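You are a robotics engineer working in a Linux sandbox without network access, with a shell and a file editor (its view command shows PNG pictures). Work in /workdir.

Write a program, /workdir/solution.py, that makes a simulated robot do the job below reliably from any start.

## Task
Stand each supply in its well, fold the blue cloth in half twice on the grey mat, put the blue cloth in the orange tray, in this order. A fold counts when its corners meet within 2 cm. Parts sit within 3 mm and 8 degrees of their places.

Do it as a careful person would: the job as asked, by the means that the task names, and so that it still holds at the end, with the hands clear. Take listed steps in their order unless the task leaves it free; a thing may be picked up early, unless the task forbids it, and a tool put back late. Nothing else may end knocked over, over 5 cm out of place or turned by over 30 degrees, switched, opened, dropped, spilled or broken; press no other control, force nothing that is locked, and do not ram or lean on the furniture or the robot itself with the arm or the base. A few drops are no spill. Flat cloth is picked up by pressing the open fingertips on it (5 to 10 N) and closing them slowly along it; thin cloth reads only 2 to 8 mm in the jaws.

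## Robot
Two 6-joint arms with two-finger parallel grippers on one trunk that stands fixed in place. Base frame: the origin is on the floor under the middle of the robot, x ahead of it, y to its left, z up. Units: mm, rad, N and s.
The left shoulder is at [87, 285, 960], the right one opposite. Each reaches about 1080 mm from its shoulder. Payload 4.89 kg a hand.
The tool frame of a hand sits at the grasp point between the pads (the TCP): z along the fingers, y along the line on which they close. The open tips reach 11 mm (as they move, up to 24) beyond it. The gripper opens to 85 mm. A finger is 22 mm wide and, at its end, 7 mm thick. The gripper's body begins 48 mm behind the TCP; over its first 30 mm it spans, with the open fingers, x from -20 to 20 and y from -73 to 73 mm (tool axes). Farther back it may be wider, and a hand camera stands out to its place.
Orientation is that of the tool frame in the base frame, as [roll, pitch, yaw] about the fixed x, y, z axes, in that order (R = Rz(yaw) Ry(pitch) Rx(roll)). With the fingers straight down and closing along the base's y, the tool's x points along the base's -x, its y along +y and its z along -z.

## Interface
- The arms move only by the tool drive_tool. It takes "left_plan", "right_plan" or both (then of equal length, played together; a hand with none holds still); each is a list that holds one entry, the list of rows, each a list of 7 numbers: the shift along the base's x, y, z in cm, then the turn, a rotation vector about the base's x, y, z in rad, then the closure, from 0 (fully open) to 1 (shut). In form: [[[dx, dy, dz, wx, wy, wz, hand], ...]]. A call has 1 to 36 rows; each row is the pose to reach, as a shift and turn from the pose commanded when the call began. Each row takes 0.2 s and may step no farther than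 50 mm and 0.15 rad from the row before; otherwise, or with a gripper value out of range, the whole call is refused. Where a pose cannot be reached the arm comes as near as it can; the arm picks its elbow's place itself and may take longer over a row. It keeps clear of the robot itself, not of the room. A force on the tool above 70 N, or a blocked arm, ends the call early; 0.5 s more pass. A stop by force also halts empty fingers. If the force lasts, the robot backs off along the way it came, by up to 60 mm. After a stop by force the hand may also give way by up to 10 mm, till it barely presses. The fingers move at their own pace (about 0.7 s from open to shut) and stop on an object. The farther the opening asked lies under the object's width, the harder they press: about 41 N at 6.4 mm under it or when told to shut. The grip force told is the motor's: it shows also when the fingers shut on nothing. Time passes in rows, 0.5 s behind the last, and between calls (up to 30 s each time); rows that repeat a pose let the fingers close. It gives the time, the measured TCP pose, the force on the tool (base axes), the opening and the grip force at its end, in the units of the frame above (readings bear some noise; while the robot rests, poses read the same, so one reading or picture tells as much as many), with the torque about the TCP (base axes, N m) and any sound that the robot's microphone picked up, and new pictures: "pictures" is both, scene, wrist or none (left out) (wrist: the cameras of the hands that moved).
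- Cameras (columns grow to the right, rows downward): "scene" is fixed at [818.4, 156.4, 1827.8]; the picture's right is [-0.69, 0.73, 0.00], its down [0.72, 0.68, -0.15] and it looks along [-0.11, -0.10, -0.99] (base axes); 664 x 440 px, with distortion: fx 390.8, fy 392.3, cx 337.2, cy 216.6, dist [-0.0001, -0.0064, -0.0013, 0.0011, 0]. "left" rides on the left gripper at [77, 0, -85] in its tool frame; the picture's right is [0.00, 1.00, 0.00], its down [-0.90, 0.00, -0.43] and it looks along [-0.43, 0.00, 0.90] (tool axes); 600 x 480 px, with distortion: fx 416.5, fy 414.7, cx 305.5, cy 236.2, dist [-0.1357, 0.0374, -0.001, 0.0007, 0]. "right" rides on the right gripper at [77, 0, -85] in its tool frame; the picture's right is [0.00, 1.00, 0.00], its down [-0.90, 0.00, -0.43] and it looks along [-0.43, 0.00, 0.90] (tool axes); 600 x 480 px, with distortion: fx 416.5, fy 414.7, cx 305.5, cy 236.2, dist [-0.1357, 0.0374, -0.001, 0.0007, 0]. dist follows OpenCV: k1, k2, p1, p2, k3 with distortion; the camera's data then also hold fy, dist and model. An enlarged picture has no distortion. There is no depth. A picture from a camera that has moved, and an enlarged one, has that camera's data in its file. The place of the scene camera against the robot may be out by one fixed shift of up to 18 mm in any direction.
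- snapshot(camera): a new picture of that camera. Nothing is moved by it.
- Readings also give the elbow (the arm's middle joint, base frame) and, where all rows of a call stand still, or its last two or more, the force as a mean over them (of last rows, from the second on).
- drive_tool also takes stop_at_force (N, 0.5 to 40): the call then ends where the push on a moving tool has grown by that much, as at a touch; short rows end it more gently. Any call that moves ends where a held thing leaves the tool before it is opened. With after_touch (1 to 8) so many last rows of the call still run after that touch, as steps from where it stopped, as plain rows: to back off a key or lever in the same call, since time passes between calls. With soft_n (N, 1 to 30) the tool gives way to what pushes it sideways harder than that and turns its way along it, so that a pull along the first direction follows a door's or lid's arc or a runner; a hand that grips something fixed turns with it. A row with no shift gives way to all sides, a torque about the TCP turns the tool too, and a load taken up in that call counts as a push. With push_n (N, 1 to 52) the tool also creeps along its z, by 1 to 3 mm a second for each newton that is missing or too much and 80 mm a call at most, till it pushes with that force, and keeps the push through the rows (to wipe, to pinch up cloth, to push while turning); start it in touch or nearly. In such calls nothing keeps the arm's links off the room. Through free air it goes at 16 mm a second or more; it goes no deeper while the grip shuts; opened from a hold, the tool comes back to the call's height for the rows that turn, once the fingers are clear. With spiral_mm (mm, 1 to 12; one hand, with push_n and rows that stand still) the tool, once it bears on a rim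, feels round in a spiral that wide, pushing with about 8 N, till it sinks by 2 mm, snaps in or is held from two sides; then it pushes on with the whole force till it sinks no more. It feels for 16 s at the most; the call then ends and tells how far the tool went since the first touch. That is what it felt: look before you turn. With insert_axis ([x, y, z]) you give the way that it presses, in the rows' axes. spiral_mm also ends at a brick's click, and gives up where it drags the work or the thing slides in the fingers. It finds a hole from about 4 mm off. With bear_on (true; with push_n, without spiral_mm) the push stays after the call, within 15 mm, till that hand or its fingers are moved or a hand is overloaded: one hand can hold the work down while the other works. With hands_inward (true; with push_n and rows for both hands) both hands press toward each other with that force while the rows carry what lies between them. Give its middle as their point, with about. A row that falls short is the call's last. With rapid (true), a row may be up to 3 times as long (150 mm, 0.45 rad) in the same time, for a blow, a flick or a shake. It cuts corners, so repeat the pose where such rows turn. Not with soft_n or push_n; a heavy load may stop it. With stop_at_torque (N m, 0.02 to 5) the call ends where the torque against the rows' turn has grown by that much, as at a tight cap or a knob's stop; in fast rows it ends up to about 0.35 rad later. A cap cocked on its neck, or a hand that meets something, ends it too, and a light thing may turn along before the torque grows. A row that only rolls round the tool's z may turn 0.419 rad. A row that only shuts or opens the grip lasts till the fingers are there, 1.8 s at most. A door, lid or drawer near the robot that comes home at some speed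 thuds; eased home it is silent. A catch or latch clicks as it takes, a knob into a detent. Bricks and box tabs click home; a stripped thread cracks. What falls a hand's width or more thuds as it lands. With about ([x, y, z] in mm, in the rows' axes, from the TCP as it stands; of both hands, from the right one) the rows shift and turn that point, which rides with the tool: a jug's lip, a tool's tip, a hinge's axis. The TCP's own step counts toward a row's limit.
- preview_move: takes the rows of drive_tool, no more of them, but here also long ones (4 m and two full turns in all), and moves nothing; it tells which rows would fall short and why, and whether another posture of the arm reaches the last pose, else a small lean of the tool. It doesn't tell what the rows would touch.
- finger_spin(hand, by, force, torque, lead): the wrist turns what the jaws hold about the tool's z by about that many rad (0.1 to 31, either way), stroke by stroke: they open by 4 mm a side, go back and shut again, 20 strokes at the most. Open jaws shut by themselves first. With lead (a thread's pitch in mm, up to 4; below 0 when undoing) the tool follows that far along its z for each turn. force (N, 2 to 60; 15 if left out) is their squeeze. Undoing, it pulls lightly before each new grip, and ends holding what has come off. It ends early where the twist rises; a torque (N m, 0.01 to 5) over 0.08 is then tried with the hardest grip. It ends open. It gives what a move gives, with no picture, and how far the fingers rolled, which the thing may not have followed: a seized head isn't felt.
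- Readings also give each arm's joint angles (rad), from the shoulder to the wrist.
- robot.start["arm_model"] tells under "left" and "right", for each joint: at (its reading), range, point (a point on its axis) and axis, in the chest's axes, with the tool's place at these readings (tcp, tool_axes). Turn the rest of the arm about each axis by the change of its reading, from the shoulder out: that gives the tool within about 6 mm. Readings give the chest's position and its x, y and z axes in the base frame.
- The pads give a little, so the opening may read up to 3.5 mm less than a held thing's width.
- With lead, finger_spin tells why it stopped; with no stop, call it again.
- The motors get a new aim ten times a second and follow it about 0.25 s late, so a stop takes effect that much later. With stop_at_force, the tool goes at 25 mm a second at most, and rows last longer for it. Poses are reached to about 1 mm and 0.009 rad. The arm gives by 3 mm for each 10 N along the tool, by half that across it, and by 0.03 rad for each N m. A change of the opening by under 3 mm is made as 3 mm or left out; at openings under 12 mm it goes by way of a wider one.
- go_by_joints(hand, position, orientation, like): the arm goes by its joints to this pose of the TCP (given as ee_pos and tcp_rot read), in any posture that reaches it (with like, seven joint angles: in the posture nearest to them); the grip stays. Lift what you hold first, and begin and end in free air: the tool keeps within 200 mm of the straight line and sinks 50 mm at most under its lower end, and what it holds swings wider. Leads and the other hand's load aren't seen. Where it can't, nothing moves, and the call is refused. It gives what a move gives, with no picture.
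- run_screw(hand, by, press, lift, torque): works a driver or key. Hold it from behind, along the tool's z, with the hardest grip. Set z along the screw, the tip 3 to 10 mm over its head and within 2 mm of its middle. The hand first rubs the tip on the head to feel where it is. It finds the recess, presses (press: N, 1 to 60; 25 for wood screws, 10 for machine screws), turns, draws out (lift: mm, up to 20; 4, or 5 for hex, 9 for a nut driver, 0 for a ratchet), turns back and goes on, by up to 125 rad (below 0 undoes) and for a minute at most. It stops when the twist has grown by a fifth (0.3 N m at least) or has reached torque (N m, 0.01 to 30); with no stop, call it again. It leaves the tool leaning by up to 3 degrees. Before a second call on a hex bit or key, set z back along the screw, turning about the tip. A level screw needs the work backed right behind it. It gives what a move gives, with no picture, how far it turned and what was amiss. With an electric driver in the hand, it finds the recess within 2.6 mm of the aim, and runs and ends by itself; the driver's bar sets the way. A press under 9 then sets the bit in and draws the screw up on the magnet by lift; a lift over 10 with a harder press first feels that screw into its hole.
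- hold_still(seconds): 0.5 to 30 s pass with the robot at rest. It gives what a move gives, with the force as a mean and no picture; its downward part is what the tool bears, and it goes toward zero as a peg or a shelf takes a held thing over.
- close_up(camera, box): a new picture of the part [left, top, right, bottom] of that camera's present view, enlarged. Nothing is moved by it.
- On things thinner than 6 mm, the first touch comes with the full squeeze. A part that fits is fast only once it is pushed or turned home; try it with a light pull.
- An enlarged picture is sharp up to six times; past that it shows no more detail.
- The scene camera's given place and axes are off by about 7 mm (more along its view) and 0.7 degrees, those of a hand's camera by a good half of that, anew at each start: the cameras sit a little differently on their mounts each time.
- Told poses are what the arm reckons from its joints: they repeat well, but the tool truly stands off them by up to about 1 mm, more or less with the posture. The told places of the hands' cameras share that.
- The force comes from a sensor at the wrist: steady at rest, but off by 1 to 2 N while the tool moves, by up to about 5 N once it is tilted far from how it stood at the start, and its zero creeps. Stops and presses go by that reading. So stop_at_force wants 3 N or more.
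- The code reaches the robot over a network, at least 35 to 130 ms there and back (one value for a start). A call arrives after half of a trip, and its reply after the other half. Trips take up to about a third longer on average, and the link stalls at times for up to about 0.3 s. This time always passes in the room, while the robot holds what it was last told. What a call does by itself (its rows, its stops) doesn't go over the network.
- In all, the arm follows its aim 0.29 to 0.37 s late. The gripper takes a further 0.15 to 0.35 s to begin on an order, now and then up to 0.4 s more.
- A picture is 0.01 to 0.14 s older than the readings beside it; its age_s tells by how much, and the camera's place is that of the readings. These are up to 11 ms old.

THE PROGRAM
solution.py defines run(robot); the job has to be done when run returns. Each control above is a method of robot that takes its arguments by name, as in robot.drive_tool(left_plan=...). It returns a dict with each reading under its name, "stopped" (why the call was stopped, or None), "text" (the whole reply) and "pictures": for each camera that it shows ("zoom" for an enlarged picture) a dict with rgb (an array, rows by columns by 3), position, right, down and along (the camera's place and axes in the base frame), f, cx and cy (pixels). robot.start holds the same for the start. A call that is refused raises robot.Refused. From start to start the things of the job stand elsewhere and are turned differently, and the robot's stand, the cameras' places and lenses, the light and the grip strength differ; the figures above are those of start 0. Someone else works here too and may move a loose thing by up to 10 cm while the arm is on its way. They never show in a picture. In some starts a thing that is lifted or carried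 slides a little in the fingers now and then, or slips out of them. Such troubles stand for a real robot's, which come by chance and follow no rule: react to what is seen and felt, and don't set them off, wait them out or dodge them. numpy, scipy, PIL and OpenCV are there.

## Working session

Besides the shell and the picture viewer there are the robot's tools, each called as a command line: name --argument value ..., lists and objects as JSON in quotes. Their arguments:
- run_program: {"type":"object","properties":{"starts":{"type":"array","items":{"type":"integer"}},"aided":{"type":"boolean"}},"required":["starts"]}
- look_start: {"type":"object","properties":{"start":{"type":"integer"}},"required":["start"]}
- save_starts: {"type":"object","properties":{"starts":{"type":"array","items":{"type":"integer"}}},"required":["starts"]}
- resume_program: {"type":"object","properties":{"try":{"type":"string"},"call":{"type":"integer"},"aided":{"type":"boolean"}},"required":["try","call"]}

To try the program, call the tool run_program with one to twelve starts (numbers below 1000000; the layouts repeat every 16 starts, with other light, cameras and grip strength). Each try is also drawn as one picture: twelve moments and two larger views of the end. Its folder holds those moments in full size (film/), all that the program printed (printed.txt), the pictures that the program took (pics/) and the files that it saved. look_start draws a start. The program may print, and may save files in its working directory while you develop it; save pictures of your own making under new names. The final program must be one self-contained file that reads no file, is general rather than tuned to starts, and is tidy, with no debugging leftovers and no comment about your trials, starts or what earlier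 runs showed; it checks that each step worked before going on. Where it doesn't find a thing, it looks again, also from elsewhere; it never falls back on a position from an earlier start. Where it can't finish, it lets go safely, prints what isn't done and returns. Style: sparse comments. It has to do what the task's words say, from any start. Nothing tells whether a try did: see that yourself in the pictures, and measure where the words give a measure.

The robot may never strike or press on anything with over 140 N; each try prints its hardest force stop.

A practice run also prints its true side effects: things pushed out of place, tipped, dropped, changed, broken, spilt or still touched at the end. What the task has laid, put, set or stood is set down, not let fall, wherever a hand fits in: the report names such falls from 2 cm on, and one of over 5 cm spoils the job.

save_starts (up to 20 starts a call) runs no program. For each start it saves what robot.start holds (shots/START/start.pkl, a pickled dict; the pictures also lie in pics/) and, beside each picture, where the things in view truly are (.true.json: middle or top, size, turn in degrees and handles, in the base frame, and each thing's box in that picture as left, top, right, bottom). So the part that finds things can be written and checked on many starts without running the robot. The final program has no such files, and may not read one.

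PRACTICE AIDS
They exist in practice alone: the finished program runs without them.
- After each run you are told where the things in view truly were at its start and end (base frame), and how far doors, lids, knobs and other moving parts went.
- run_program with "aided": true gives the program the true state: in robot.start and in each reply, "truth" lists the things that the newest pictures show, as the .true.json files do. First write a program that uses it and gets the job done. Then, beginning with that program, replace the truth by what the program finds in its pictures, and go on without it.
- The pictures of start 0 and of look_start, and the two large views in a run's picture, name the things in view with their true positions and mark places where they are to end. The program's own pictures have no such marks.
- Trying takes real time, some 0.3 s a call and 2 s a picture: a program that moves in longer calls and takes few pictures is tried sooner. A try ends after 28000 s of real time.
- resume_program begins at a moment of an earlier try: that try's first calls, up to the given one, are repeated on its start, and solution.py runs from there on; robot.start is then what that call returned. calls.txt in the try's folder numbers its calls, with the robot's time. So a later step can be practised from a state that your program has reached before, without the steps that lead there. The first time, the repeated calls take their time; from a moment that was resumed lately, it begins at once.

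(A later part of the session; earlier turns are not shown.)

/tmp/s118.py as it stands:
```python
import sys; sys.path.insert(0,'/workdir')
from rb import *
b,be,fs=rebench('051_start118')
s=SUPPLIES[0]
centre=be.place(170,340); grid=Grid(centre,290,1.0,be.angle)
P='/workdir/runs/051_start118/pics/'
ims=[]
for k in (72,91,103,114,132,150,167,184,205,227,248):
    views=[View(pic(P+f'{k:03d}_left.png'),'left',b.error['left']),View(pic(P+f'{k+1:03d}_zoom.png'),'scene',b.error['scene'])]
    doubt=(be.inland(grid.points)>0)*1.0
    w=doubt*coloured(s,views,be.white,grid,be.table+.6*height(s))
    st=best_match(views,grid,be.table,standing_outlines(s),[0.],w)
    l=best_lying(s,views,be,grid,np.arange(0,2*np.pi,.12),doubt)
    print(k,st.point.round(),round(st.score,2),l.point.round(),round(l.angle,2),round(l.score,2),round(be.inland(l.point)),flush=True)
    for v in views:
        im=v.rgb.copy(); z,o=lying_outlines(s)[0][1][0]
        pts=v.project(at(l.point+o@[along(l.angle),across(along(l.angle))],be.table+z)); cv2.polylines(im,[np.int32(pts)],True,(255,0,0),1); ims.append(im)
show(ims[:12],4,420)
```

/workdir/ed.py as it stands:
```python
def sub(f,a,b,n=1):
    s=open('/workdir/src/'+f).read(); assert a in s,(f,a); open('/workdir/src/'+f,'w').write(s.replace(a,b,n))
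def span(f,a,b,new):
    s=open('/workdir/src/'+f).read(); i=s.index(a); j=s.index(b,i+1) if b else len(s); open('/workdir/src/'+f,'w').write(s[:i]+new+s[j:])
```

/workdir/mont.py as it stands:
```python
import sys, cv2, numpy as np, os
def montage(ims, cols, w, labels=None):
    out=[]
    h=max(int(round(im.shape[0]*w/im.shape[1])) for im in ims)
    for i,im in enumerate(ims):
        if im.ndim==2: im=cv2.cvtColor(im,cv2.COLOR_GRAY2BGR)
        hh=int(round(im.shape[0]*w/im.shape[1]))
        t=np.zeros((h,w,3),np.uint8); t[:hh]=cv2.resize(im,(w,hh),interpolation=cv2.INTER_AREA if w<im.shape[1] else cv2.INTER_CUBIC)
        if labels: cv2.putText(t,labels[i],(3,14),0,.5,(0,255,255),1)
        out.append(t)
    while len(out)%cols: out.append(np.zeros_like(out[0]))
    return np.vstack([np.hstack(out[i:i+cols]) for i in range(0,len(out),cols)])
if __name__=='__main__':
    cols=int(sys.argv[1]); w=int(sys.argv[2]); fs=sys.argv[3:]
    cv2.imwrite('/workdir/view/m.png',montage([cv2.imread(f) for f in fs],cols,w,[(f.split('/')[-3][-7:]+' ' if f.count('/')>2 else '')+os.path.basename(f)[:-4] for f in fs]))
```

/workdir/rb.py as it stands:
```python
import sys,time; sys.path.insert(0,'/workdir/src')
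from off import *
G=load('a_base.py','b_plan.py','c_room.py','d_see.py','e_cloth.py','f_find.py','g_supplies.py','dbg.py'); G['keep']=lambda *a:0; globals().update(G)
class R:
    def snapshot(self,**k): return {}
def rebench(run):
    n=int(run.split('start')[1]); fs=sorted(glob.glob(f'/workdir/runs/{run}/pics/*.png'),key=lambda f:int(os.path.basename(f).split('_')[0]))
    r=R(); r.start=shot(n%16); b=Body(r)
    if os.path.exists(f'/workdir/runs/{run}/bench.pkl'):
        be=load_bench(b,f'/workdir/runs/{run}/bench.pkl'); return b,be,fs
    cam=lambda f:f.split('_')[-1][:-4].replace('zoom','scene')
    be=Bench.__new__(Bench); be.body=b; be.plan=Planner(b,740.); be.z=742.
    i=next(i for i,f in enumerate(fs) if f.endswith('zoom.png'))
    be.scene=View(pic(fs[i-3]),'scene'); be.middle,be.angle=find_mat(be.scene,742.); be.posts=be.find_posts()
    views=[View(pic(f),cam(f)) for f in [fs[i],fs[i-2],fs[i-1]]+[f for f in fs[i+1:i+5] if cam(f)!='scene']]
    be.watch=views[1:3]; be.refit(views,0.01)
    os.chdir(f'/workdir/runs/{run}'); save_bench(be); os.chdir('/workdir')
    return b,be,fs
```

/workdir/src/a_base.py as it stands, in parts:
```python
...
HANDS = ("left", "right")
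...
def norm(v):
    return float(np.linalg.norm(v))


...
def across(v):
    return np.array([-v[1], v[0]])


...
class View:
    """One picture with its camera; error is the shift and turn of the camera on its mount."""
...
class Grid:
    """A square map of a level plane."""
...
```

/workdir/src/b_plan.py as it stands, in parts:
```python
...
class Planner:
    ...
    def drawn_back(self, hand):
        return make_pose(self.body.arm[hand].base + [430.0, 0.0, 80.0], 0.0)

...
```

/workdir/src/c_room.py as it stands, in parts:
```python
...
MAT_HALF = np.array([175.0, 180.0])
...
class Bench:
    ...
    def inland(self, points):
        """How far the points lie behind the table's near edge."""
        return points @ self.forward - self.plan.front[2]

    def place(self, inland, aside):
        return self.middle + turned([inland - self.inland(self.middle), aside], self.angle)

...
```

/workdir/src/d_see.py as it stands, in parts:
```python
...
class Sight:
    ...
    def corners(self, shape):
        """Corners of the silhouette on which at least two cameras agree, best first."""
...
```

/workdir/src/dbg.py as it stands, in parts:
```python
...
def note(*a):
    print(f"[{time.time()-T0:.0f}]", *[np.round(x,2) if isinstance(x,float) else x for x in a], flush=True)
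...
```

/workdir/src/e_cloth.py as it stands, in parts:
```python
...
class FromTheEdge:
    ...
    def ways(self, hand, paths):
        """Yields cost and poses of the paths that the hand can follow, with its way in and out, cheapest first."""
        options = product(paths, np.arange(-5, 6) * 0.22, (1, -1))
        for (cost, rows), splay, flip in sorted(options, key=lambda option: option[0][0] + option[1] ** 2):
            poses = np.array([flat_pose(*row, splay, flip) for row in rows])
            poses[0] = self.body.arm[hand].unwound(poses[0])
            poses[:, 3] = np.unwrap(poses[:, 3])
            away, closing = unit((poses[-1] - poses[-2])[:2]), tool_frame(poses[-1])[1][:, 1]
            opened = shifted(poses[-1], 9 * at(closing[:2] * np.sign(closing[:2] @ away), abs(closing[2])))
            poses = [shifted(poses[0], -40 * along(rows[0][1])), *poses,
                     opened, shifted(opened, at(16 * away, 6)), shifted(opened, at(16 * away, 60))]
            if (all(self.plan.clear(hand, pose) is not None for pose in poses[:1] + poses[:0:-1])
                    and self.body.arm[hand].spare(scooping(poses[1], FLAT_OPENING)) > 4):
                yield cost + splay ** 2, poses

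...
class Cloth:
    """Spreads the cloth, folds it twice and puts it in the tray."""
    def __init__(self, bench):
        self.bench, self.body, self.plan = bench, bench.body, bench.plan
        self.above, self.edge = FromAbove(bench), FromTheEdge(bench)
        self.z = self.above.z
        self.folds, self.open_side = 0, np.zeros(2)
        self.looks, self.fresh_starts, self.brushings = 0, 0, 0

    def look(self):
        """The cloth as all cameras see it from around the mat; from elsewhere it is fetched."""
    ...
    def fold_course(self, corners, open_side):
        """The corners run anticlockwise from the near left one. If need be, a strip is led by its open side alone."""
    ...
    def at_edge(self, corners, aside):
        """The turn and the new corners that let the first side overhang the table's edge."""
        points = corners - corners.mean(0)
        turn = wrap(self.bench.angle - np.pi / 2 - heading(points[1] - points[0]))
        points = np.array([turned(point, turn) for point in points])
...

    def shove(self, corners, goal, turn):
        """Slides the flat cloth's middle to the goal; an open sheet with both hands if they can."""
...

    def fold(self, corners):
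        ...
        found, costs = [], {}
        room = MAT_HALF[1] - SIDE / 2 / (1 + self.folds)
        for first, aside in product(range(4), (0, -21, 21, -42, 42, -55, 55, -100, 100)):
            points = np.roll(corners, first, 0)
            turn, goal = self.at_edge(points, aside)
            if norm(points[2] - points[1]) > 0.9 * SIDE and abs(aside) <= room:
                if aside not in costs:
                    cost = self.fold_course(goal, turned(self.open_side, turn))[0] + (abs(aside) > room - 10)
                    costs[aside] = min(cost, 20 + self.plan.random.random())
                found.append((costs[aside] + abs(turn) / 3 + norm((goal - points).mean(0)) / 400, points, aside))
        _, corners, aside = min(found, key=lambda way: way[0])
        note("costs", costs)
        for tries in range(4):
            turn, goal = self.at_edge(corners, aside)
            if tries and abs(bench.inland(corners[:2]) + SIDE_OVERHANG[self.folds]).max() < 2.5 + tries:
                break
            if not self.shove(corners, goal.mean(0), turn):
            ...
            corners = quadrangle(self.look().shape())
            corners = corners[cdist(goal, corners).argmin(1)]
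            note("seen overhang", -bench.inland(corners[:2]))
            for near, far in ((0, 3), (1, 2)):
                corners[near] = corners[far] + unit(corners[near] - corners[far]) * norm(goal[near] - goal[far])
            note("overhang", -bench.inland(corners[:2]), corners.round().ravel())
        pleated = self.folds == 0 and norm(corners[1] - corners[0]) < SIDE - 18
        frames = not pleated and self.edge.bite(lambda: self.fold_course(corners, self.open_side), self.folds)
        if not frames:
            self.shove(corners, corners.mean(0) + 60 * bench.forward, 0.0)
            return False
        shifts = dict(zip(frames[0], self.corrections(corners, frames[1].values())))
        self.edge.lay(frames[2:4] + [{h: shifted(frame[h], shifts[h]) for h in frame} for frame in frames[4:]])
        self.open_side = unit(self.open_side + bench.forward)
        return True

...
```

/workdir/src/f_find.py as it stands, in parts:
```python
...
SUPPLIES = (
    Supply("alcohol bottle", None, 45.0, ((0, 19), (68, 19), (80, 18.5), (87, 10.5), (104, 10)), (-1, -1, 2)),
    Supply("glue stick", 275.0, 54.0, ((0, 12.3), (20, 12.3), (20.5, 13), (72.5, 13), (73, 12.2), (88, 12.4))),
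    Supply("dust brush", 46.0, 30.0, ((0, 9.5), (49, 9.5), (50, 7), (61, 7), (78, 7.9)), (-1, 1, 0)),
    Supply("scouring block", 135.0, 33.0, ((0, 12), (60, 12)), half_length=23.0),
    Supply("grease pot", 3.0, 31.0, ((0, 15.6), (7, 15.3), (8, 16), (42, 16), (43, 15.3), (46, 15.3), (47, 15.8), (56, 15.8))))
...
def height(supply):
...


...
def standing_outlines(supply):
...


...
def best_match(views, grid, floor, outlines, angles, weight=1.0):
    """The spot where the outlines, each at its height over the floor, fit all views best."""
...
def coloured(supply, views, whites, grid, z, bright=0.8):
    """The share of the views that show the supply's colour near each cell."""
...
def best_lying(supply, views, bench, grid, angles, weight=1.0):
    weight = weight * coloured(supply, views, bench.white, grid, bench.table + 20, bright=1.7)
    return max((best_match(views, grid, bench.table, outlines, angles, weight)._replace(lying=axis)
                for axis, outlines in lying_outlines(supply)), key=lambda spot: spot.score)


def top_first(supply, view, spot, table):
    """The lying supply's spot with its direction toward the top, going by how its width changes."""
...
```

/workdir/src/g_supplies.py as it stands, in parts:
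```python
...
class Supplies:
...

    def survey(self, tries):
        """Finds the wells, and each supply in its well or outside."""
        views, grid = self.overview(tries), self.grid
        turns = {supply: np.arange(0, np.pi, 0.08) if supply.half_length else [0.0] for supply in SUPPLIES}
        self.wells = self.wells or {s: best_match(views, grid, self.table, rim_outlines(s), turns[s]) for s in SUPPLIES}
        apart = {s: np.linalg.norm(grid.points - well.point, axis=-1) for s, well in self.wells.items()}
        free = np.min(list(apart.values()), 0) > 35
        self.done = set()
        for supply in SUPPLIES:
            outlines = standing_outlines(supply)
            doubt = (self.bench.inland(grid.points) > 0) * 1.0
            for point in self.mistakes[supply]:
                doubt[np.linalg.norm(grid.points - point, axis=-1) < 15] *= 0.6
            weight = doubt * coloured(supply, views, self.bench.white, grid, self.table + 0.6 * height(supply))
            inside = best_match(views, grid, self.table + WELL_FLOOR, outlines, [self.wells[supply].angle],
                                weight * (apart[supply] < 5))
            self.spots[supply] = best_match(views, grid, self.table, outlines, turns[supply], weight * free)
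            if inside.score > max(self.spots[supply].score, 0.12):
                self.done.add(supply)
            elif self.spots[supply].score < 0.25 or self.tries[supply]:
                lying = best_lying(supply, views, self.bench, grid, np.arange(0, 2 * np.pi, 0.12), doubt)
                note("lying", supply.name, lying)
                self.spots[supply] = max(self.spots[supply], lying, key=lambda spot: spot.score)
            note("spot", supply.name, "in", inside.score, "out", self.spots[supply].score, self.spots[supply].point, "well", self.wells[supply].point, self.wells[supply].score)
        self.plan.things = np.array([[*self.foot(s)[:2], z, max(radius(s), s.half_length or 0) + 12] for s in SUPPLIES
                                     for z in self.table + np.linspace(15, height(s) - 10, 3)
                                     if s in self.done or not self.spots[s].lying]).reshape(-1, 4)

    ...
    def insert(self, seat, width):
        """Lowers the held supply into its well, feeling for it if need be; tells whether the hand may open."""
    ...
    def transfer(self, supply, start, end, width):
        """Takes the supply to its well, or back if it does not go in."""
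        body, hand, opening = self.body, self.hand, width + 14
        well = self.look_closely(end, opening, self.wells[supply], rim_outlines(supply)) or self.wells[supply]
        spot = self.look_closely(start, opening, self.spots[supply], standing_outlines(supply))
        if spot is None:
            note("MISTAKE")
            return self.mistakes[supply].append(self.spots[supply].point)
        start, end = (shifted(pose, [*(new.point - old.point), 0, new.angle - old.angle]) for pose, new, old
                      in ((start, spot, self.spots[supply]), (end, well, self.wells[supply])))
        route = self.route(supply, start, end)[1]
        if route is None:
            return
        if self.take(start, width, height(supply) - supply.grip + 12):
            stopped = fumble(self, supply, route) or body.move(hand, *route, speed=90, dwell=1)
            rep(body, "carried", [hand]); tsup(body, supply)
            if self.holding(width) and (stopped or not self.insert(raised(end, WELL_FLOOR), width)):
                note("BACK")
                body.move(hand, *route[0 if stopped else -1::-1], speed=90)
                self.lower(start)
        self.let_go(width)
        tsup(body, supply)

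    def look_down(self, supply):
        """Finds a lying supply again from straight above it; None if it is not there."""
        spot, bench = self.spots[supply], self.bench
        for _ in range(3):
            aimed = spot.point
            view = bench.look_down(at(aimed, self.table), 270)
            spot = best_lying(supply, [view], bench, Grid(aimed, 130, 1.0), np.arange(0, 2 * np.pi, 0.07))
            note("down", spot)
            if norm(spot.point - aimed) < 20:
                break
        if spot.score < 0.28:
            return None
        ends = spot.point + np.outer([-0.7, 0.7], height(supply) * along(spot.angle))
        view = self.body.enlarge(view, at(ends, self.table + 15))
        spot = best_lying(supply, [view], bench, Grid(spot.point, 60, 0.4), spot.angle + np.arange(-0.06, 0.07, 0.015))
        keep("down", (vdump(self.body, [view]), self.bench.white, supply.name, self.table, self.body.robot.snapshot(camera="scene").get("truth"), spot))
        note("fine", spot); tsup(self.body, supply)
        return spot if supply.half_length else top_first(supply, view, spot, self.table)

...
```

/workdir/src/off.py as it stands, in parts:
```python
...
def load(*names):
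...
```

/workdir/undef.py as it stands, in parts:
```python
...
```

View /workdir/view/m.png

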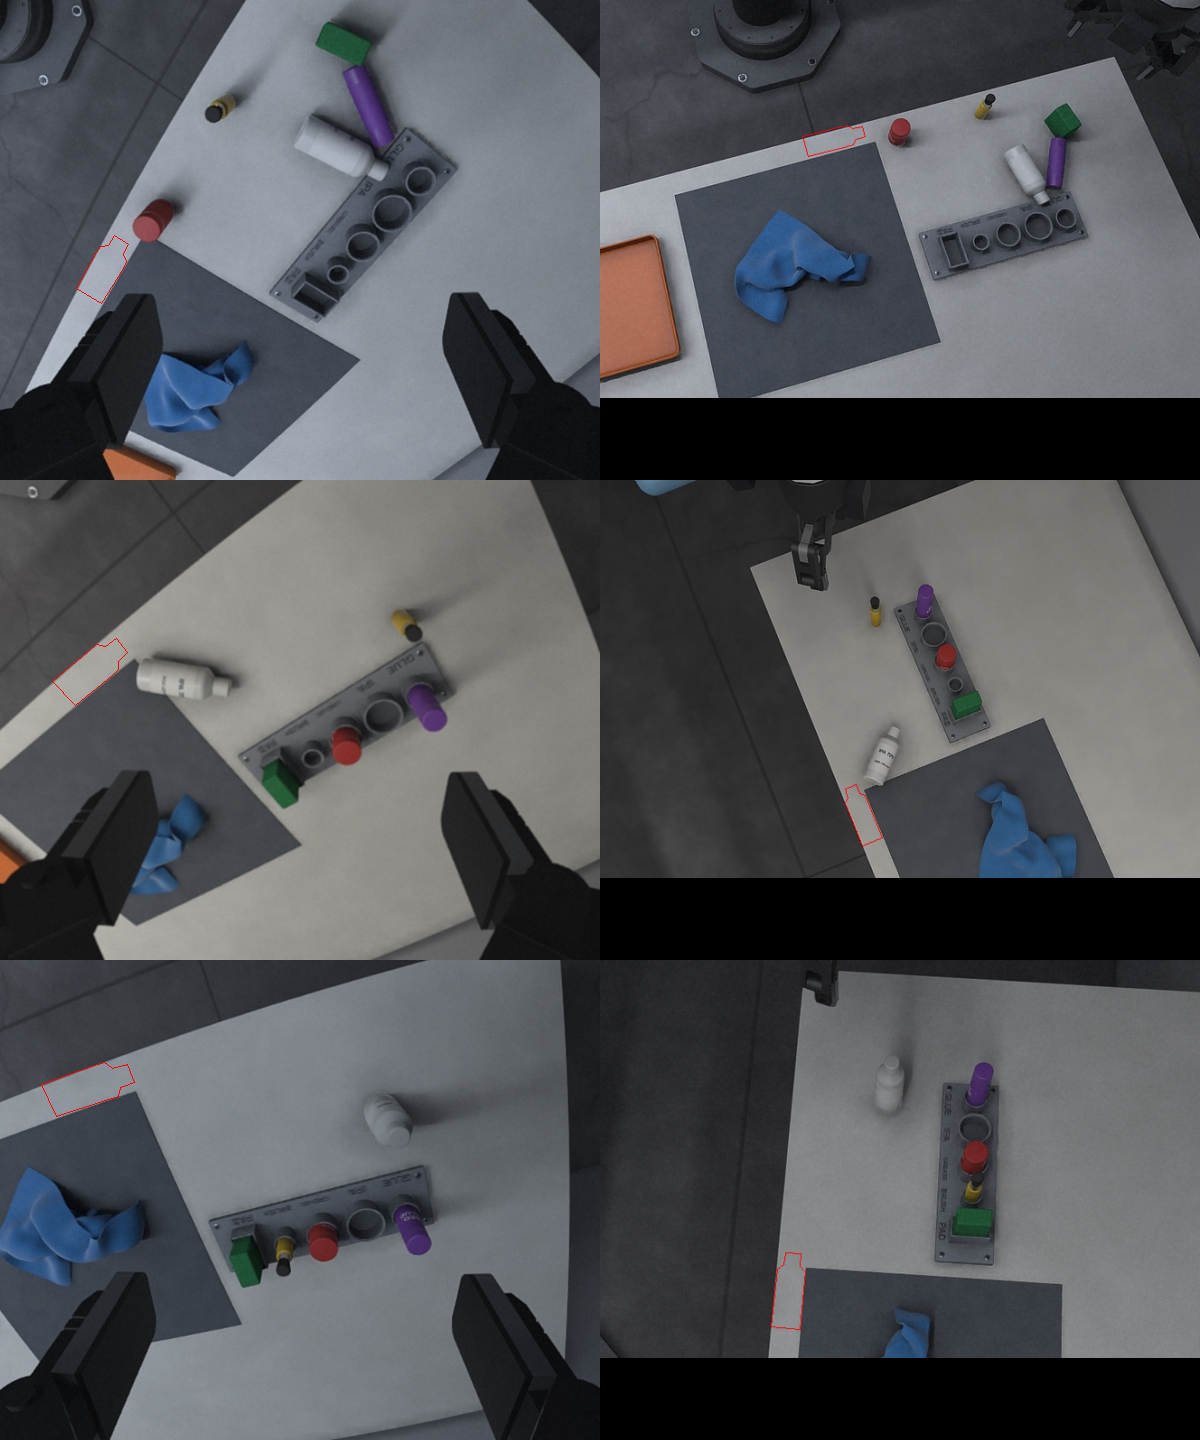

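```bash
cd /workdir && python3 - <<'EOF'
from ed import *
sub('f_find.py','''bench.table + 20, bright=1.7)
''','''bench.table + 20, bright=1.7)
    if supply.hue is None:
        # The bare strip of table before the mat is as pale and as wide as the bottle.
        aside = abs((grid.points - bench.middle) @ across(bench.forward))
        weight[(bench.inland(grid.points) < 38) & (aside < MAT_HALF[1] + 40)] *= 0.4
''')
sub('g_supplies.py','''        if spot is None:
            note("MISTAKE")
            return self.mistakes[supply].append(self.spots[supply].point)
        width = 2''','''        if spot is None:
            note("MISTAKE")
            return self.mistakes[supply].append(self.spots[supply])
        width = 2''')
sub('g_supplies.py','self.mistakes[supply].append(self.spots[supply].point)','self.mistakes[supply].append(self.spots[supply])')
sub('g_supplies.py','''            for point in self.mistakes[supply]:
                doubt[np.linalg.norm(grid.points - point, axis=-1) < 15] *= 0.6
''','''            for mistake in self.mistakes[supply]:
                doubt[np.linalg.norm(grid.points - mistake.point, axis=-1) < 15] *= 0.6
''')
EOF
sed -i 's/(72,91,103,114/(72,91,114/' /tmp/s118.py; python3 /tmp/s118.py
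```

```text
72 [823. 299.] 0.2 [758. 422.] 0.12 0.47 160
91 [667. 457.] 0.22 [660. 474.] 5.16 0.31 63
114 [666. 457.] 0.29 [617. 366.] 1.56 0.23 19
132 [667. 457.] 0.25 [662. 474.] 5.04 0.26 65
150 [667. 457.] 0.23 [660. 474.] 5.04 0.3 63
167 [664. 450.] 0.26 [659. 475.] 5.04 0.31 62
184 [667. 457.] 0.36 [790. 192.] 1.56 0.24 191
205 [635. 516.] 0.29 [649. 536.] 4.68 0.26 52
227 [667. 458.] 0.28 [670. 476.] 1.32 0.2 73
248 [667. 456.] 0.36 [624. 474.] 4.68 0.24 27
```

View /workdir/view/m.png

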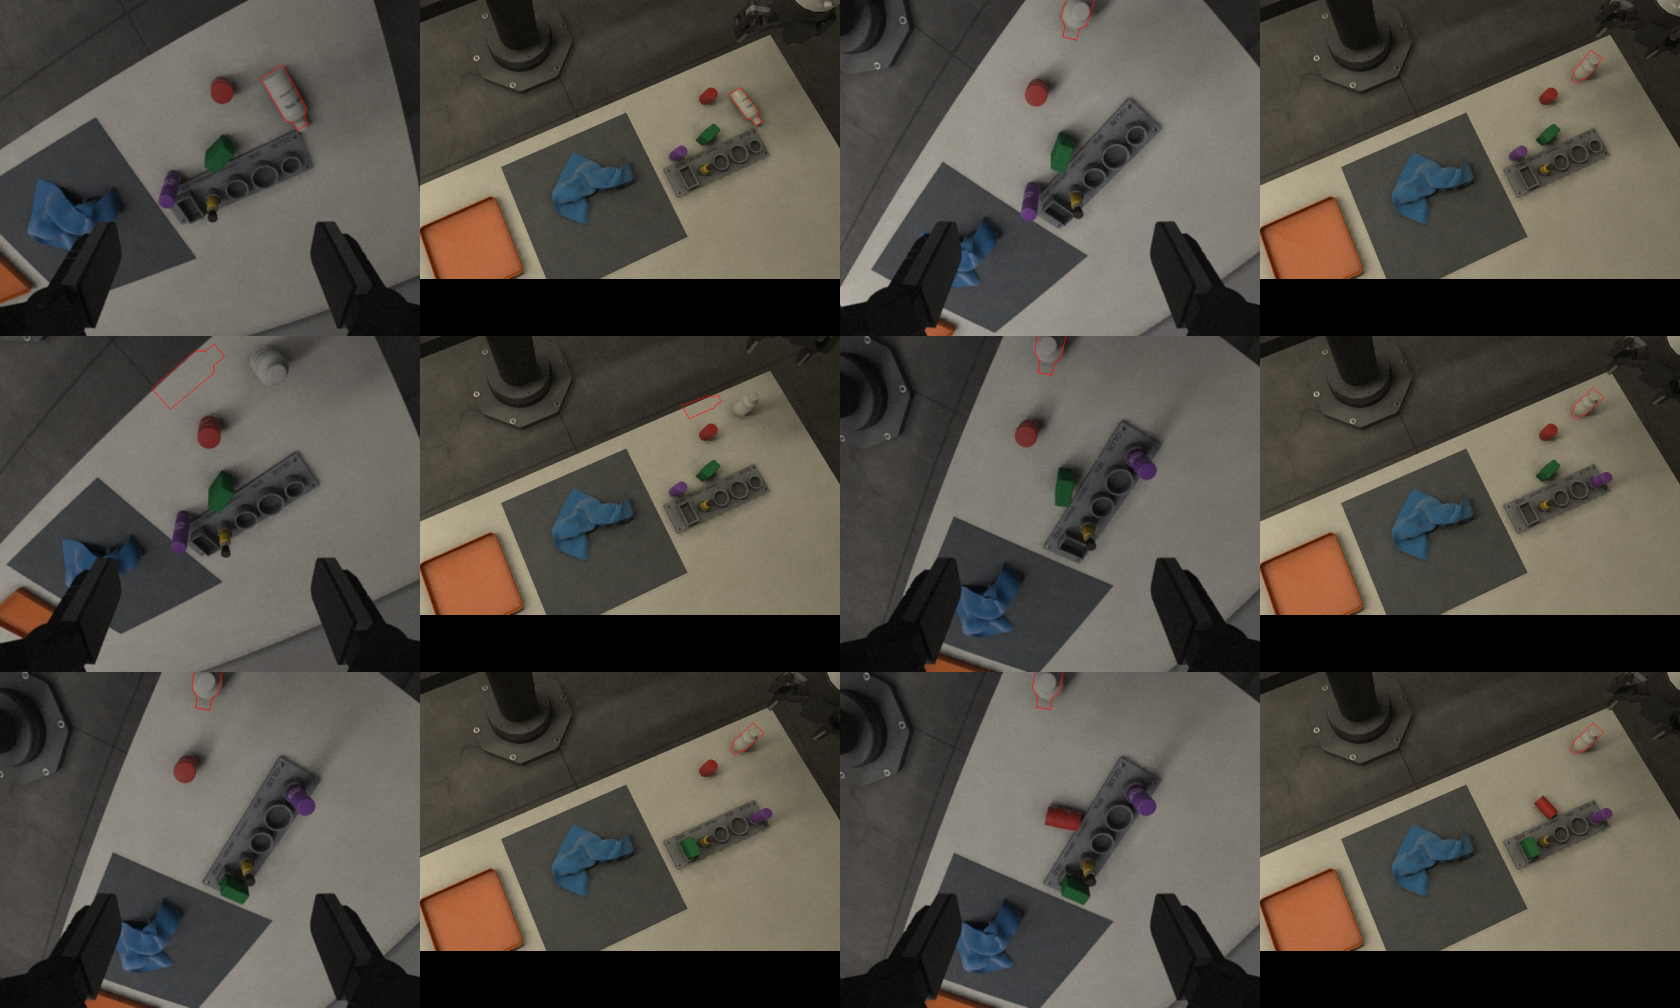

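```bash
cd /workdir && python3 - <<'EOF'
from ed import *
sub('g_supplies.py','''            doubt = (self.bench.inland(grid.points) > 0) * 1.0
            for mistake in self.mistakes[supply]:
                doubt[np.linalg.norm(grid.points - mistake.point, axis=-1) < 15] *= 0.6
            weight = doubt * coloured(supply, views, self.bench.white, grid, self.table + 0.6 * height(supply))
''','''            weight = coloured(supply, views, self.bench.white, grid, self.table + 0.6 * height(supply))
            weight *= self.credit(supply, False)
''')
sub('g_supplies.py','np.arange(0, 2 * np.pi, 0.12), doubt)','np.arange(0, 2 * np.pi, 0.12), self.credit(supply, True))')
sub('g_supplies.py','''    def survey(self, tries):''','''    def credit(self, supply, lying):
        """For each cell, how far a match is believed: less where a closer look has belied one."""
        credit = (self.bench.inland(self.grid.points) > 0) * 1.0
        for mistake in self.mistakes[supply]:
            if bool(mistake.lying) == lying:
                credit[np.linalg.norm(self.grid.points - mistake.point, axis=-1) < (60 if lying else 15)] *= 0.6
        return credit

    def survey(self, tries):''')
sub('g_supplies.py','''        if spot.score < 0.28:
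            return None
''','''        upright = best_match([view], Grid(spot.point, 90, 1.0), self.table, standing_outlines(supply), [0.0])
        note("upright", upright)
        if spot.score < max(0.28, upright.score * (supply.hue is None)):
            return None
''')
EOF
cat > /tmp/ly3.py <<'EOF'
import sys; sys.path.insert(0,'/workdir')
from rb import *
class B: pass
for f in sorted(glob.glob('/workdir/runs/04[2-9]*/k*_down.pkl')):
    vs,white,name,table,tr,spot=pickle.load(open(f,'rb'))
    s=[x for x in SUPPLIES if x.name==name][0]
    u=best_match([View(*vs[0])], Grid(spot[0], 90, 1.0), table, standing_outlines(s), [0.0])
    print(name[:5],round(spot[2],2),round(u.score,2),round(norm(u.point-spot[0])),end=' | ')
EOF
python3 /tmp/ly3.py
```

```text
glue  0.43 0.3 21 | glue  0.42 0.29 20 | dust  0.49 0.22 1 | greas 0.51 0.32 13 | glue  0.41 0.3 21 | dust  0.53 0.19 24 | glue  0.34 0.2 42 | glue  0.37 0.25 22 | alcoh 0.3 0.16 36 | alcoh 0.39 0.25 12 | dust  0.47 0.21 25 | scour 0.6 0.24 12 | scour 0.61 0.27 17 | alcoh 0.27 0.23 20 | glue  0.43 0.27 21 | alcoh 0.39 0.25 8 | glue  0.31 0.25 25 | alcoh 0.37 0.31 30 | alcoh 0.42 0.2 14 | dust  0.55 0.19 21 | glue  0.32 0.31 48 | scour 0.64 0.25 9 | alcoh 0.4 0.25 23 | alcoh 0.47 0.27 13 | scour 0.65 0.53 4 | alcoh 0.45 0.25 12 | dust  0.45 0.27 26 | dust  0.44 0.27 26 | alcoh 0.42 0.21 14 | greas 0.34 0.21 10 | alcoh 0.4 0.23 4 | glue  0.47 0.28 22 | glue  0.46 0.26 21 | glue  0.45 0.26 25 | dust  0.42 0.27 26 | alcoh 0.35 0.2 57 | glue  0.34 0.27 18 | dust  0.42 0.25 1 | dust  0.41 0.26 26 | alcoh 0.49 0.29 8 | glue  0.38 0.29 21 | glue  0.38 0.3 22 | alcoh 0.23 0.22 13 | alcoh 0.23 0.21 26 | dust  0.47 0.26 25 | dust  0.48 0.26 2 | dust  0.48 0.25 25 | alcoh 0.47 0.19 41 | alcoh 0.47 0.19 13 | 
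```

```bash
cd /workdir && python3 - <<'EOF'
from ed import *
sub('g_supplies.py','upright.score * (supply.hue is None))','upright.score)')
sub('e_cloth.py','''        """Yields cost and poses of the paths that the hand can follow, with its way in and out, cheapest first."""
        options = product(paths, np.arange(-5, 6) * 0.22, (1, -1))
        for (cost, rows), splay, flip in sorted(options, key=lambda option: option[0][0] + option[1] ** 2):
''','''        """Yields cost and poses of the paths that the hand can follow, with its way in and out, cheap ones first."""
        options = []
        for splays in (np.arange(-5, 6) * 0.22, np.arange(-4.5, 5) * 0.22):
            options += sorted(product(paths, splays, (1, -1)), key=lambda option: option[0][0] + option[1] ** 2)
        for (cost, rows), splay, flip in options:
''')
sub('e_cloth.py','''        self.looks, self.fresh_starts, self.brushings = 0, 0, 0
''','''        self.looks, self.fresh_starts, self.brushings = 0, 0, 0
        self.missed_at = ([], [])
''')
sub('e_cloth.py','''                    costs[aside] = min(cost, 20 + self.plan.random.random())''','''                    costs[aside] = min(cost, 12 + self.plan.random.random()) + self.missed_at[self.folds].count(aside) ** 2''')
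sub('e_cloth.py','''        if not frames:
            self.shove(corners, corners.mean(0) + 60''','''        if not frames:
            self.missed_at[self.folds].append(aside)
            self.shove(corners, corners.mean(0) + 60''')
EOF
cat > /tmp/p2.py <<'EOF'
import sys; sys.path.insert(0,'/workdir')
from rb import *
b,be,fs=rebench('051_start228')
c=Cloth(be); Q=pickle.load(open('/tmp/Q.pkl','rb')); P=be.plan
b.aim={h:P.drawn_back(h) for h in HANDS}
for q in Q[:6]:
    t=time.time(); print(round(c.fold_course(q,np.zeros(2))[0],2),round(time.time()-t,1),flush=True)
for run in ('051_start228','051_start212','051_start244','050_start180'):
    b,be,fs=rebench(run); c=Cloth(be); b.aim={h:be.plan.drawn_back(h) for h in HANDS}
    for side in (246,252):
        sq=np.array([be.place(100,side/2),be.place(100,-side/2),be.place(350,-side/2),be.place(350,side/2)])
        t=time.time()
        print(run,side,{a:round(c.fold_course(c.at_edge(sq,a)[1],np.zeros(2))[0],2) for a in (-55,-42,-21,0,21,42,55)},round(time.time()-t),flush=True)
EOF
python3 /tmp/p2.py
```

```text
3.15 5.6
3.15 5.5
3.15 5.5
3.15 5.4
3.15 5.3
3.15 5.6
051_start228 246 {-55: inf, -42: inf, -21: inf, 0: inf, 21: np.float64(3.1), 42: np.float64(2.57), 55: np.float64(2.57)} 33
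051_start228 252 {-55: inf, -42: inf, -21: inf, 0: inf, 21: np.float64(2.95), 42: np.float64(2.95), 55: np.float64(2.53)} 33
051_start212 246 {-55: inf, -42: inf, -21: inf, 0: inf, 21: np.float64(3.1), 42: np.float64(2.57), 55: np.float64(2.57)} 33
051_start212 252 {-55: inf, -42: inf, -21: inf, 0: inf, 21: np.float64(2.95), 42: np.float64(2.95), 55: np.float64(2.53)} 33
051_start244 246 {-55: inf, -42: inf, -21: inf, 0: inf, 21: np.float64(3.1), 42: np.float64(2.57), 55: np.float64(2.57)} 33
051_start244 252 {-55: inf, -42: inf, -21: inf, 0: inf, 21: np.float64(2.95), 42: np.float64(2.95), 55: np.float64(2.53)} 33
050_start180 246 {-55: inf, -42: inf, -21: inf, 0: inf, 21: np.float64(3.1), 42: np.float64(2.57), 55: np.float64(2.57)} 33
050_start180 252 {-55: inf, -42: inf, -21: inf, 0: inf, 21: np.float64(2.95), 42: np.float64(2.95), 55: np.float64(2.53)} 33
```

```bash
cd /workdir && python3 final.py && python3 -c "import solution" && diff final_051.py solution.py
```

```text
undefined: set()
2055 lines; longest 128 over 130: 0
719,720c719,722
<         points = at([[self.middle + turned([-x, y], self.angle) for x in out] for y in range(-150, 151, 5)], self.table)
<         fall = -ndimage.gaussian_filter1d(np.median(view.sample(points).mean(-1), 0), 2.0, order=1)
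---
>         offsets = np.stack(np.meshgrid(-out, np.arange(-300, 301, 5)), -1)
>         points = at(self.middle + offsets @ [self.forward, across(self.forward)], self.table)
>         darkest = np.minimum.accumulate(view.sample(points).mean(-1), 1)
>         fall = -(ndimage.gaussian_filter1d(darkest, 2.0, order=1) * view.shows(points, 8)).mean(0)
1226,1228c1228,1232
<         """Yields cost and poses of the paths that the hand can follow, with its way in and out, cheapest first."""
<         options = product(paths, np.arange(-5, 6) * 0.22, (1, -1))
<         for (cost, rows), splay, flip in sorted(options, key=lambda option: option[0][0] + option[1] ** 2):
---
>         """Yields cost and poses of the paths that the hand can follow, with its way in and out, cheap ones first."""
>         options = []
>         for splays in (np.arange(-5, 6) * 0.22, np.arange(-4.5, 5) * 0.22):
>             options += sorted(product(paths, splays, (1, -1)), key=lambda option: option[0][0] + option[1] ** 2)
>         for (cost, rows), splay, flip in options:
1296a1301
>         self.missed_at = ([], [])
1470c1475
<                     costs[aside] = min(cost, 20 + self.plan.random.random())
---
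>                     costs[aside] = min(cost, 12 + self.plan.random.random()) + self.missed_at[self.folds].count(aside) ** 2
1486a1492
>             self.missed_at[self.folds].append(aside)
1713a1720,1723
>     if supply.hue is None:
>         # The bare strip of table before the mat is as pale and as wide as the bottle.
>         aside = abs((grid.points - bench.middle) @ across(bench.forward))
>         weight[(bench.inland(grid.points) < 38) & (aside < MAT_HALF[1] + 40)] *= 0.4
1792a1803,1810
>     def credit(self, supply, lying):
>         """For each cell, how far a match is believed: less where a closer look has belied one."""
>         credit = (self.bench.inland(self.grid.points) > 0) * 1.0
>         for mistake in self.mistakes[supply]:
>             if bool(mistake.lying) == lying:
>                 credit[np.linalg.norm(self.grid.points - mistake.point, axis=-1) < (60 if lying else 15)] *= 0.6
>         return credit
> 
1803,1806c1821,1822
<             doubt = (self.bench.inland(grid.points) > 0) * 1.0
<             for point in self.mistakes[supply]:
<                 doubt[np.linalg.norm(grid.points - point, axis=-1) < 15] *= 0.6
<             weight = doubt * coloured(supply, views, self.bench.white, grid, self.table + 0.6 * height(supply))
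---
>             weight = coloured(supply, views, self.bench.white, grid, self.table + 0.6 * height(supply))
>             weight *= self.credit(supply, False)
1813c1829
<                 lying = best_lying(supply, views, self.bench, grid, np.arange(0, 2 * np.pi, 0.12), doubt)
---
>                 lying = best_lying(supply, views, self.bench, grid, np.arange(0, 2 * np.pi, 0.12), self.credit(supply, True))
1921c1937
<             return self.mistakes[supply].append(self.spots[supply].point)
---
>             return self.mistakes[supply].append(self.spots[supply])
1943c1959,1960
<         if spot.score < 0.28:
---
>         upright = best_match([view], Grid(spot.point, 90, 1.0), self.table, standing_outlines(supply), [0.0])
>         if spot.score < max(0.28, upright.score):
1979c1996
<             return self.mistakes[supply].append(self.spots[supply].point)
---
>             return self.mistakes[supply].append(self.spots[supply])
```

run_program --starts '[118,228,244]'

```text
start 118: the program ran to its end; ended at 894 s after 368 calls; force stops 0; side effects: none; picture: runs/052_start118/film.png
truly, at the start (base frame, mm): glue stick middle [797.0, 190.0, 784.0], turned -104.0 degrees; small alcohol bottle middle [690.0, 417.0, 792.0], turned -92.0 degrees; grease pot middle [694.0, 339.0, 768.0], turned -96.0 degrees; dust brush middle [646.0, 245.0, 779.0], turned -93.0 degrees; scouring block middle [785.0, 288.0, 770.0], turned -160.0 degrees; blue cloth middle [774.0, -30.0, 761.0], its own corners [[764.0, 78.0, 743.0], [785.0, -15.0, 743.0], [860.0, -85.0, 743.0], [682.0, -43.0, 743.0]], 30% lying open; grey mat top [815.0, -50.0, 742.0], turned -90.0 degrees; care tray top [800.0, -370.0, 744.0], turned -90.0 degrees
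truly, at the end (base frame, mm): glue stick middle [860.0, 384.0, 792.0], turned -148.0 degrees; small alcohol bottle middle [859.0, 336.0, 800.0], turned -92.0 degrees; grease pot middle [859.0, 285.0, 776.0], turned -173.0 degrees; dust brush middle [860.0, 237.0, 787.0], turned -96.0 degrees; scouring block middle [860.0, 192.0, 778.0], turned -90.0 degrees; blue cloth middle [807.0, -369.0, 748.0], its own corners [[743.0, -311.0, 749.0], [747.0, -312.0, 747.0], [748.0, -309.0, 746.0], [746.0, -314.0, 752.0]], 27% lying open; grey mat top [815.0, -50.0, 742.0], turned -90.0 degrees; care tray top [800.0, -370.0, 744.0], turned -90.0 degrees; orange tray middle [800.0, -370.0, 751.0], turned -90.0 degrees
Done: the supplies stand in their wells and the cloth lies folded in the tray.

start 228: the program ran to its end; ended at 774 s after 289 calls; force stops 0; side effects: none; picture: runs/052_start228/film.png
truly, at the start (base frame, mm): glue stick middle [947.0, -231.0, 784.0], turned -8.0 degrees; small alcohol bottle middle [741.0, -318.0, 792.0], turned -26.0 degrees; grease pot middle [693.0, -275.0, 768.0], turned 82.0 degrees; dust brush middle [826.0, -261.0, 779.0], turned -168.0 degrees; scouring block middle [874.0, -82.0, 770.0], turned -144.0 degrees; blue cloth middle [601.0, -594.0, 759.0], its own corners [[692.0, -513.0, 743.0], [635.0, -599.0, 743.0], [606.0, -702.0, 746.0], [533.0, -524.0, 743.0]], 33% lying open; grey mat top [576.0, -576.0, 742.0], turned -135.0 degrees; care tray top [339.0, -792.0, 744.0], turned -135.0 degrees; orange tray middle [339.0, -792.0, 751.0], turned -135.0 degrees
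truly, at the end (base frame, mm): glue stick middle [915.0, -300.0, 792.0], turned -113.0 degrees; small alcohol bottle middle [882.0, -334.0, 800.0], turned -26.0 degrees; grease pot middle [845.0, -370.0, 776.0], turned 96.0 degrees; dust brush middle [812.0, -404.0, 787.0], turned -168.0 degrees; scouring block middle [779.0, -436.0, 778.0], turned -135.0 degrees; blue cloth middle [338.0, -789.0, 748.0], its own corners [[333.0, -706.0, 751.0], [339.0, -703.0, 745.0], [337.0, -703.0, 747.0], [345.0, -704.0, 747.0]], 27% lying open; grey mat top [576.0, -576.0, 742.0], turned -135.0 degrees; care tray top [339.0, -792.0, 744.0], turned -135.0 degrees
Done: the supplies stand in their wells and the cloth lies folded in the tray.

start 244: the program ran to its end; ended at 731 s after 286 calls; force stops 0; side effects: none; picture: runs/052_start244/film.png
truly, at the start (base frame, mm): glue stick middle [947.0, -231.0, 784.0], turned -8.0 degrees; small alcohol bottle middle [741.0, -318.0, 792.0], turned -26.0 degrees; grease pot middle [693.0, -275.0, 768.0], turned 82.0 degrees; dust brush middle [826.0, -261.0, 779.0], turned -168.0 degrees; scouring block middle [874.0, -82.0, 770.0], turned -144.0 degrees; blue cloth middle [601.0, -594.0, 759.0], its own corners [[692.0, -513.0, 743.0], [635.0, -599.0, 743.0], [606.0, -702.0, 746.0], [533.0, -524.0, 743.0]], 33% lying open; grey mat top [576.0, -576.0, 742.0], turned -135.0 degrees; care tray top [339.0, -792.0, 744.0], turned -135.0 degrees; orange tray middle [339.0, -792.0, 751.0], turned -135.0 degrees
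truly, at the end (base frame, mm): glue stick middle [915.0, -300.0, 792.0], turned -113.0 degrees; small alcohol bottle middle [882.0, -334.0, 800.0], turned -25.0 degrees; grease pot middle [844.0, -371.0, 776.0], turned 112.0 degrees; dust brush middle [812.0, -404.0, 787.0], turned -168.0 degrees; scouring block middle [778.0, -437.0, 778.0], turned -136.0 degrees; blue cloth middle [348.0, -788.0, 749.0], its own corners [[342.0, -701.0, 753.0], [335.0, -700.0, 745.0], [343.0, -709.0, 747.0], [343.0, -710.0, 745.0]], 27% lying open; grey mat top [576.0, -576.0, 742.0], turned -135.0 degrees; care tray top [339.0, -792.0, 744.0], turned -135.0 degrees
Not done: putting the cloth in the tray (the cloth was not found).
```

```bash
cd /workdir && P=runs/052_start244/pics; ls $P/*.png | tail -14; python3 mont.py 3 520 $(ls $P/*.png | tail -12)
```

```text
runs/052_start244/pics/293_zoom.png
runs/052_start244/pics/294_zoom.png
runs/052_start244/pics/295_zoom.png
runs/052_start244/pics/301_scene.png
runs/052_start244/pics/307_scene.png
runs/052_start244/pics/309_scene.png
runs/052_start244/pics/311_zoom.png
runs/052_start244/pics/313_zoom.png
runs/052_start244/pics/315_zoom.png
runs/052_start244/pics/317_zoom.png
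runs/052_start244/pics/319_zoom.png
runs/052_start244/pics/321_zoom.png
runs/052_start244/pics/323_zoom.png
runs/052_start244/pics/325_zoom.png
```

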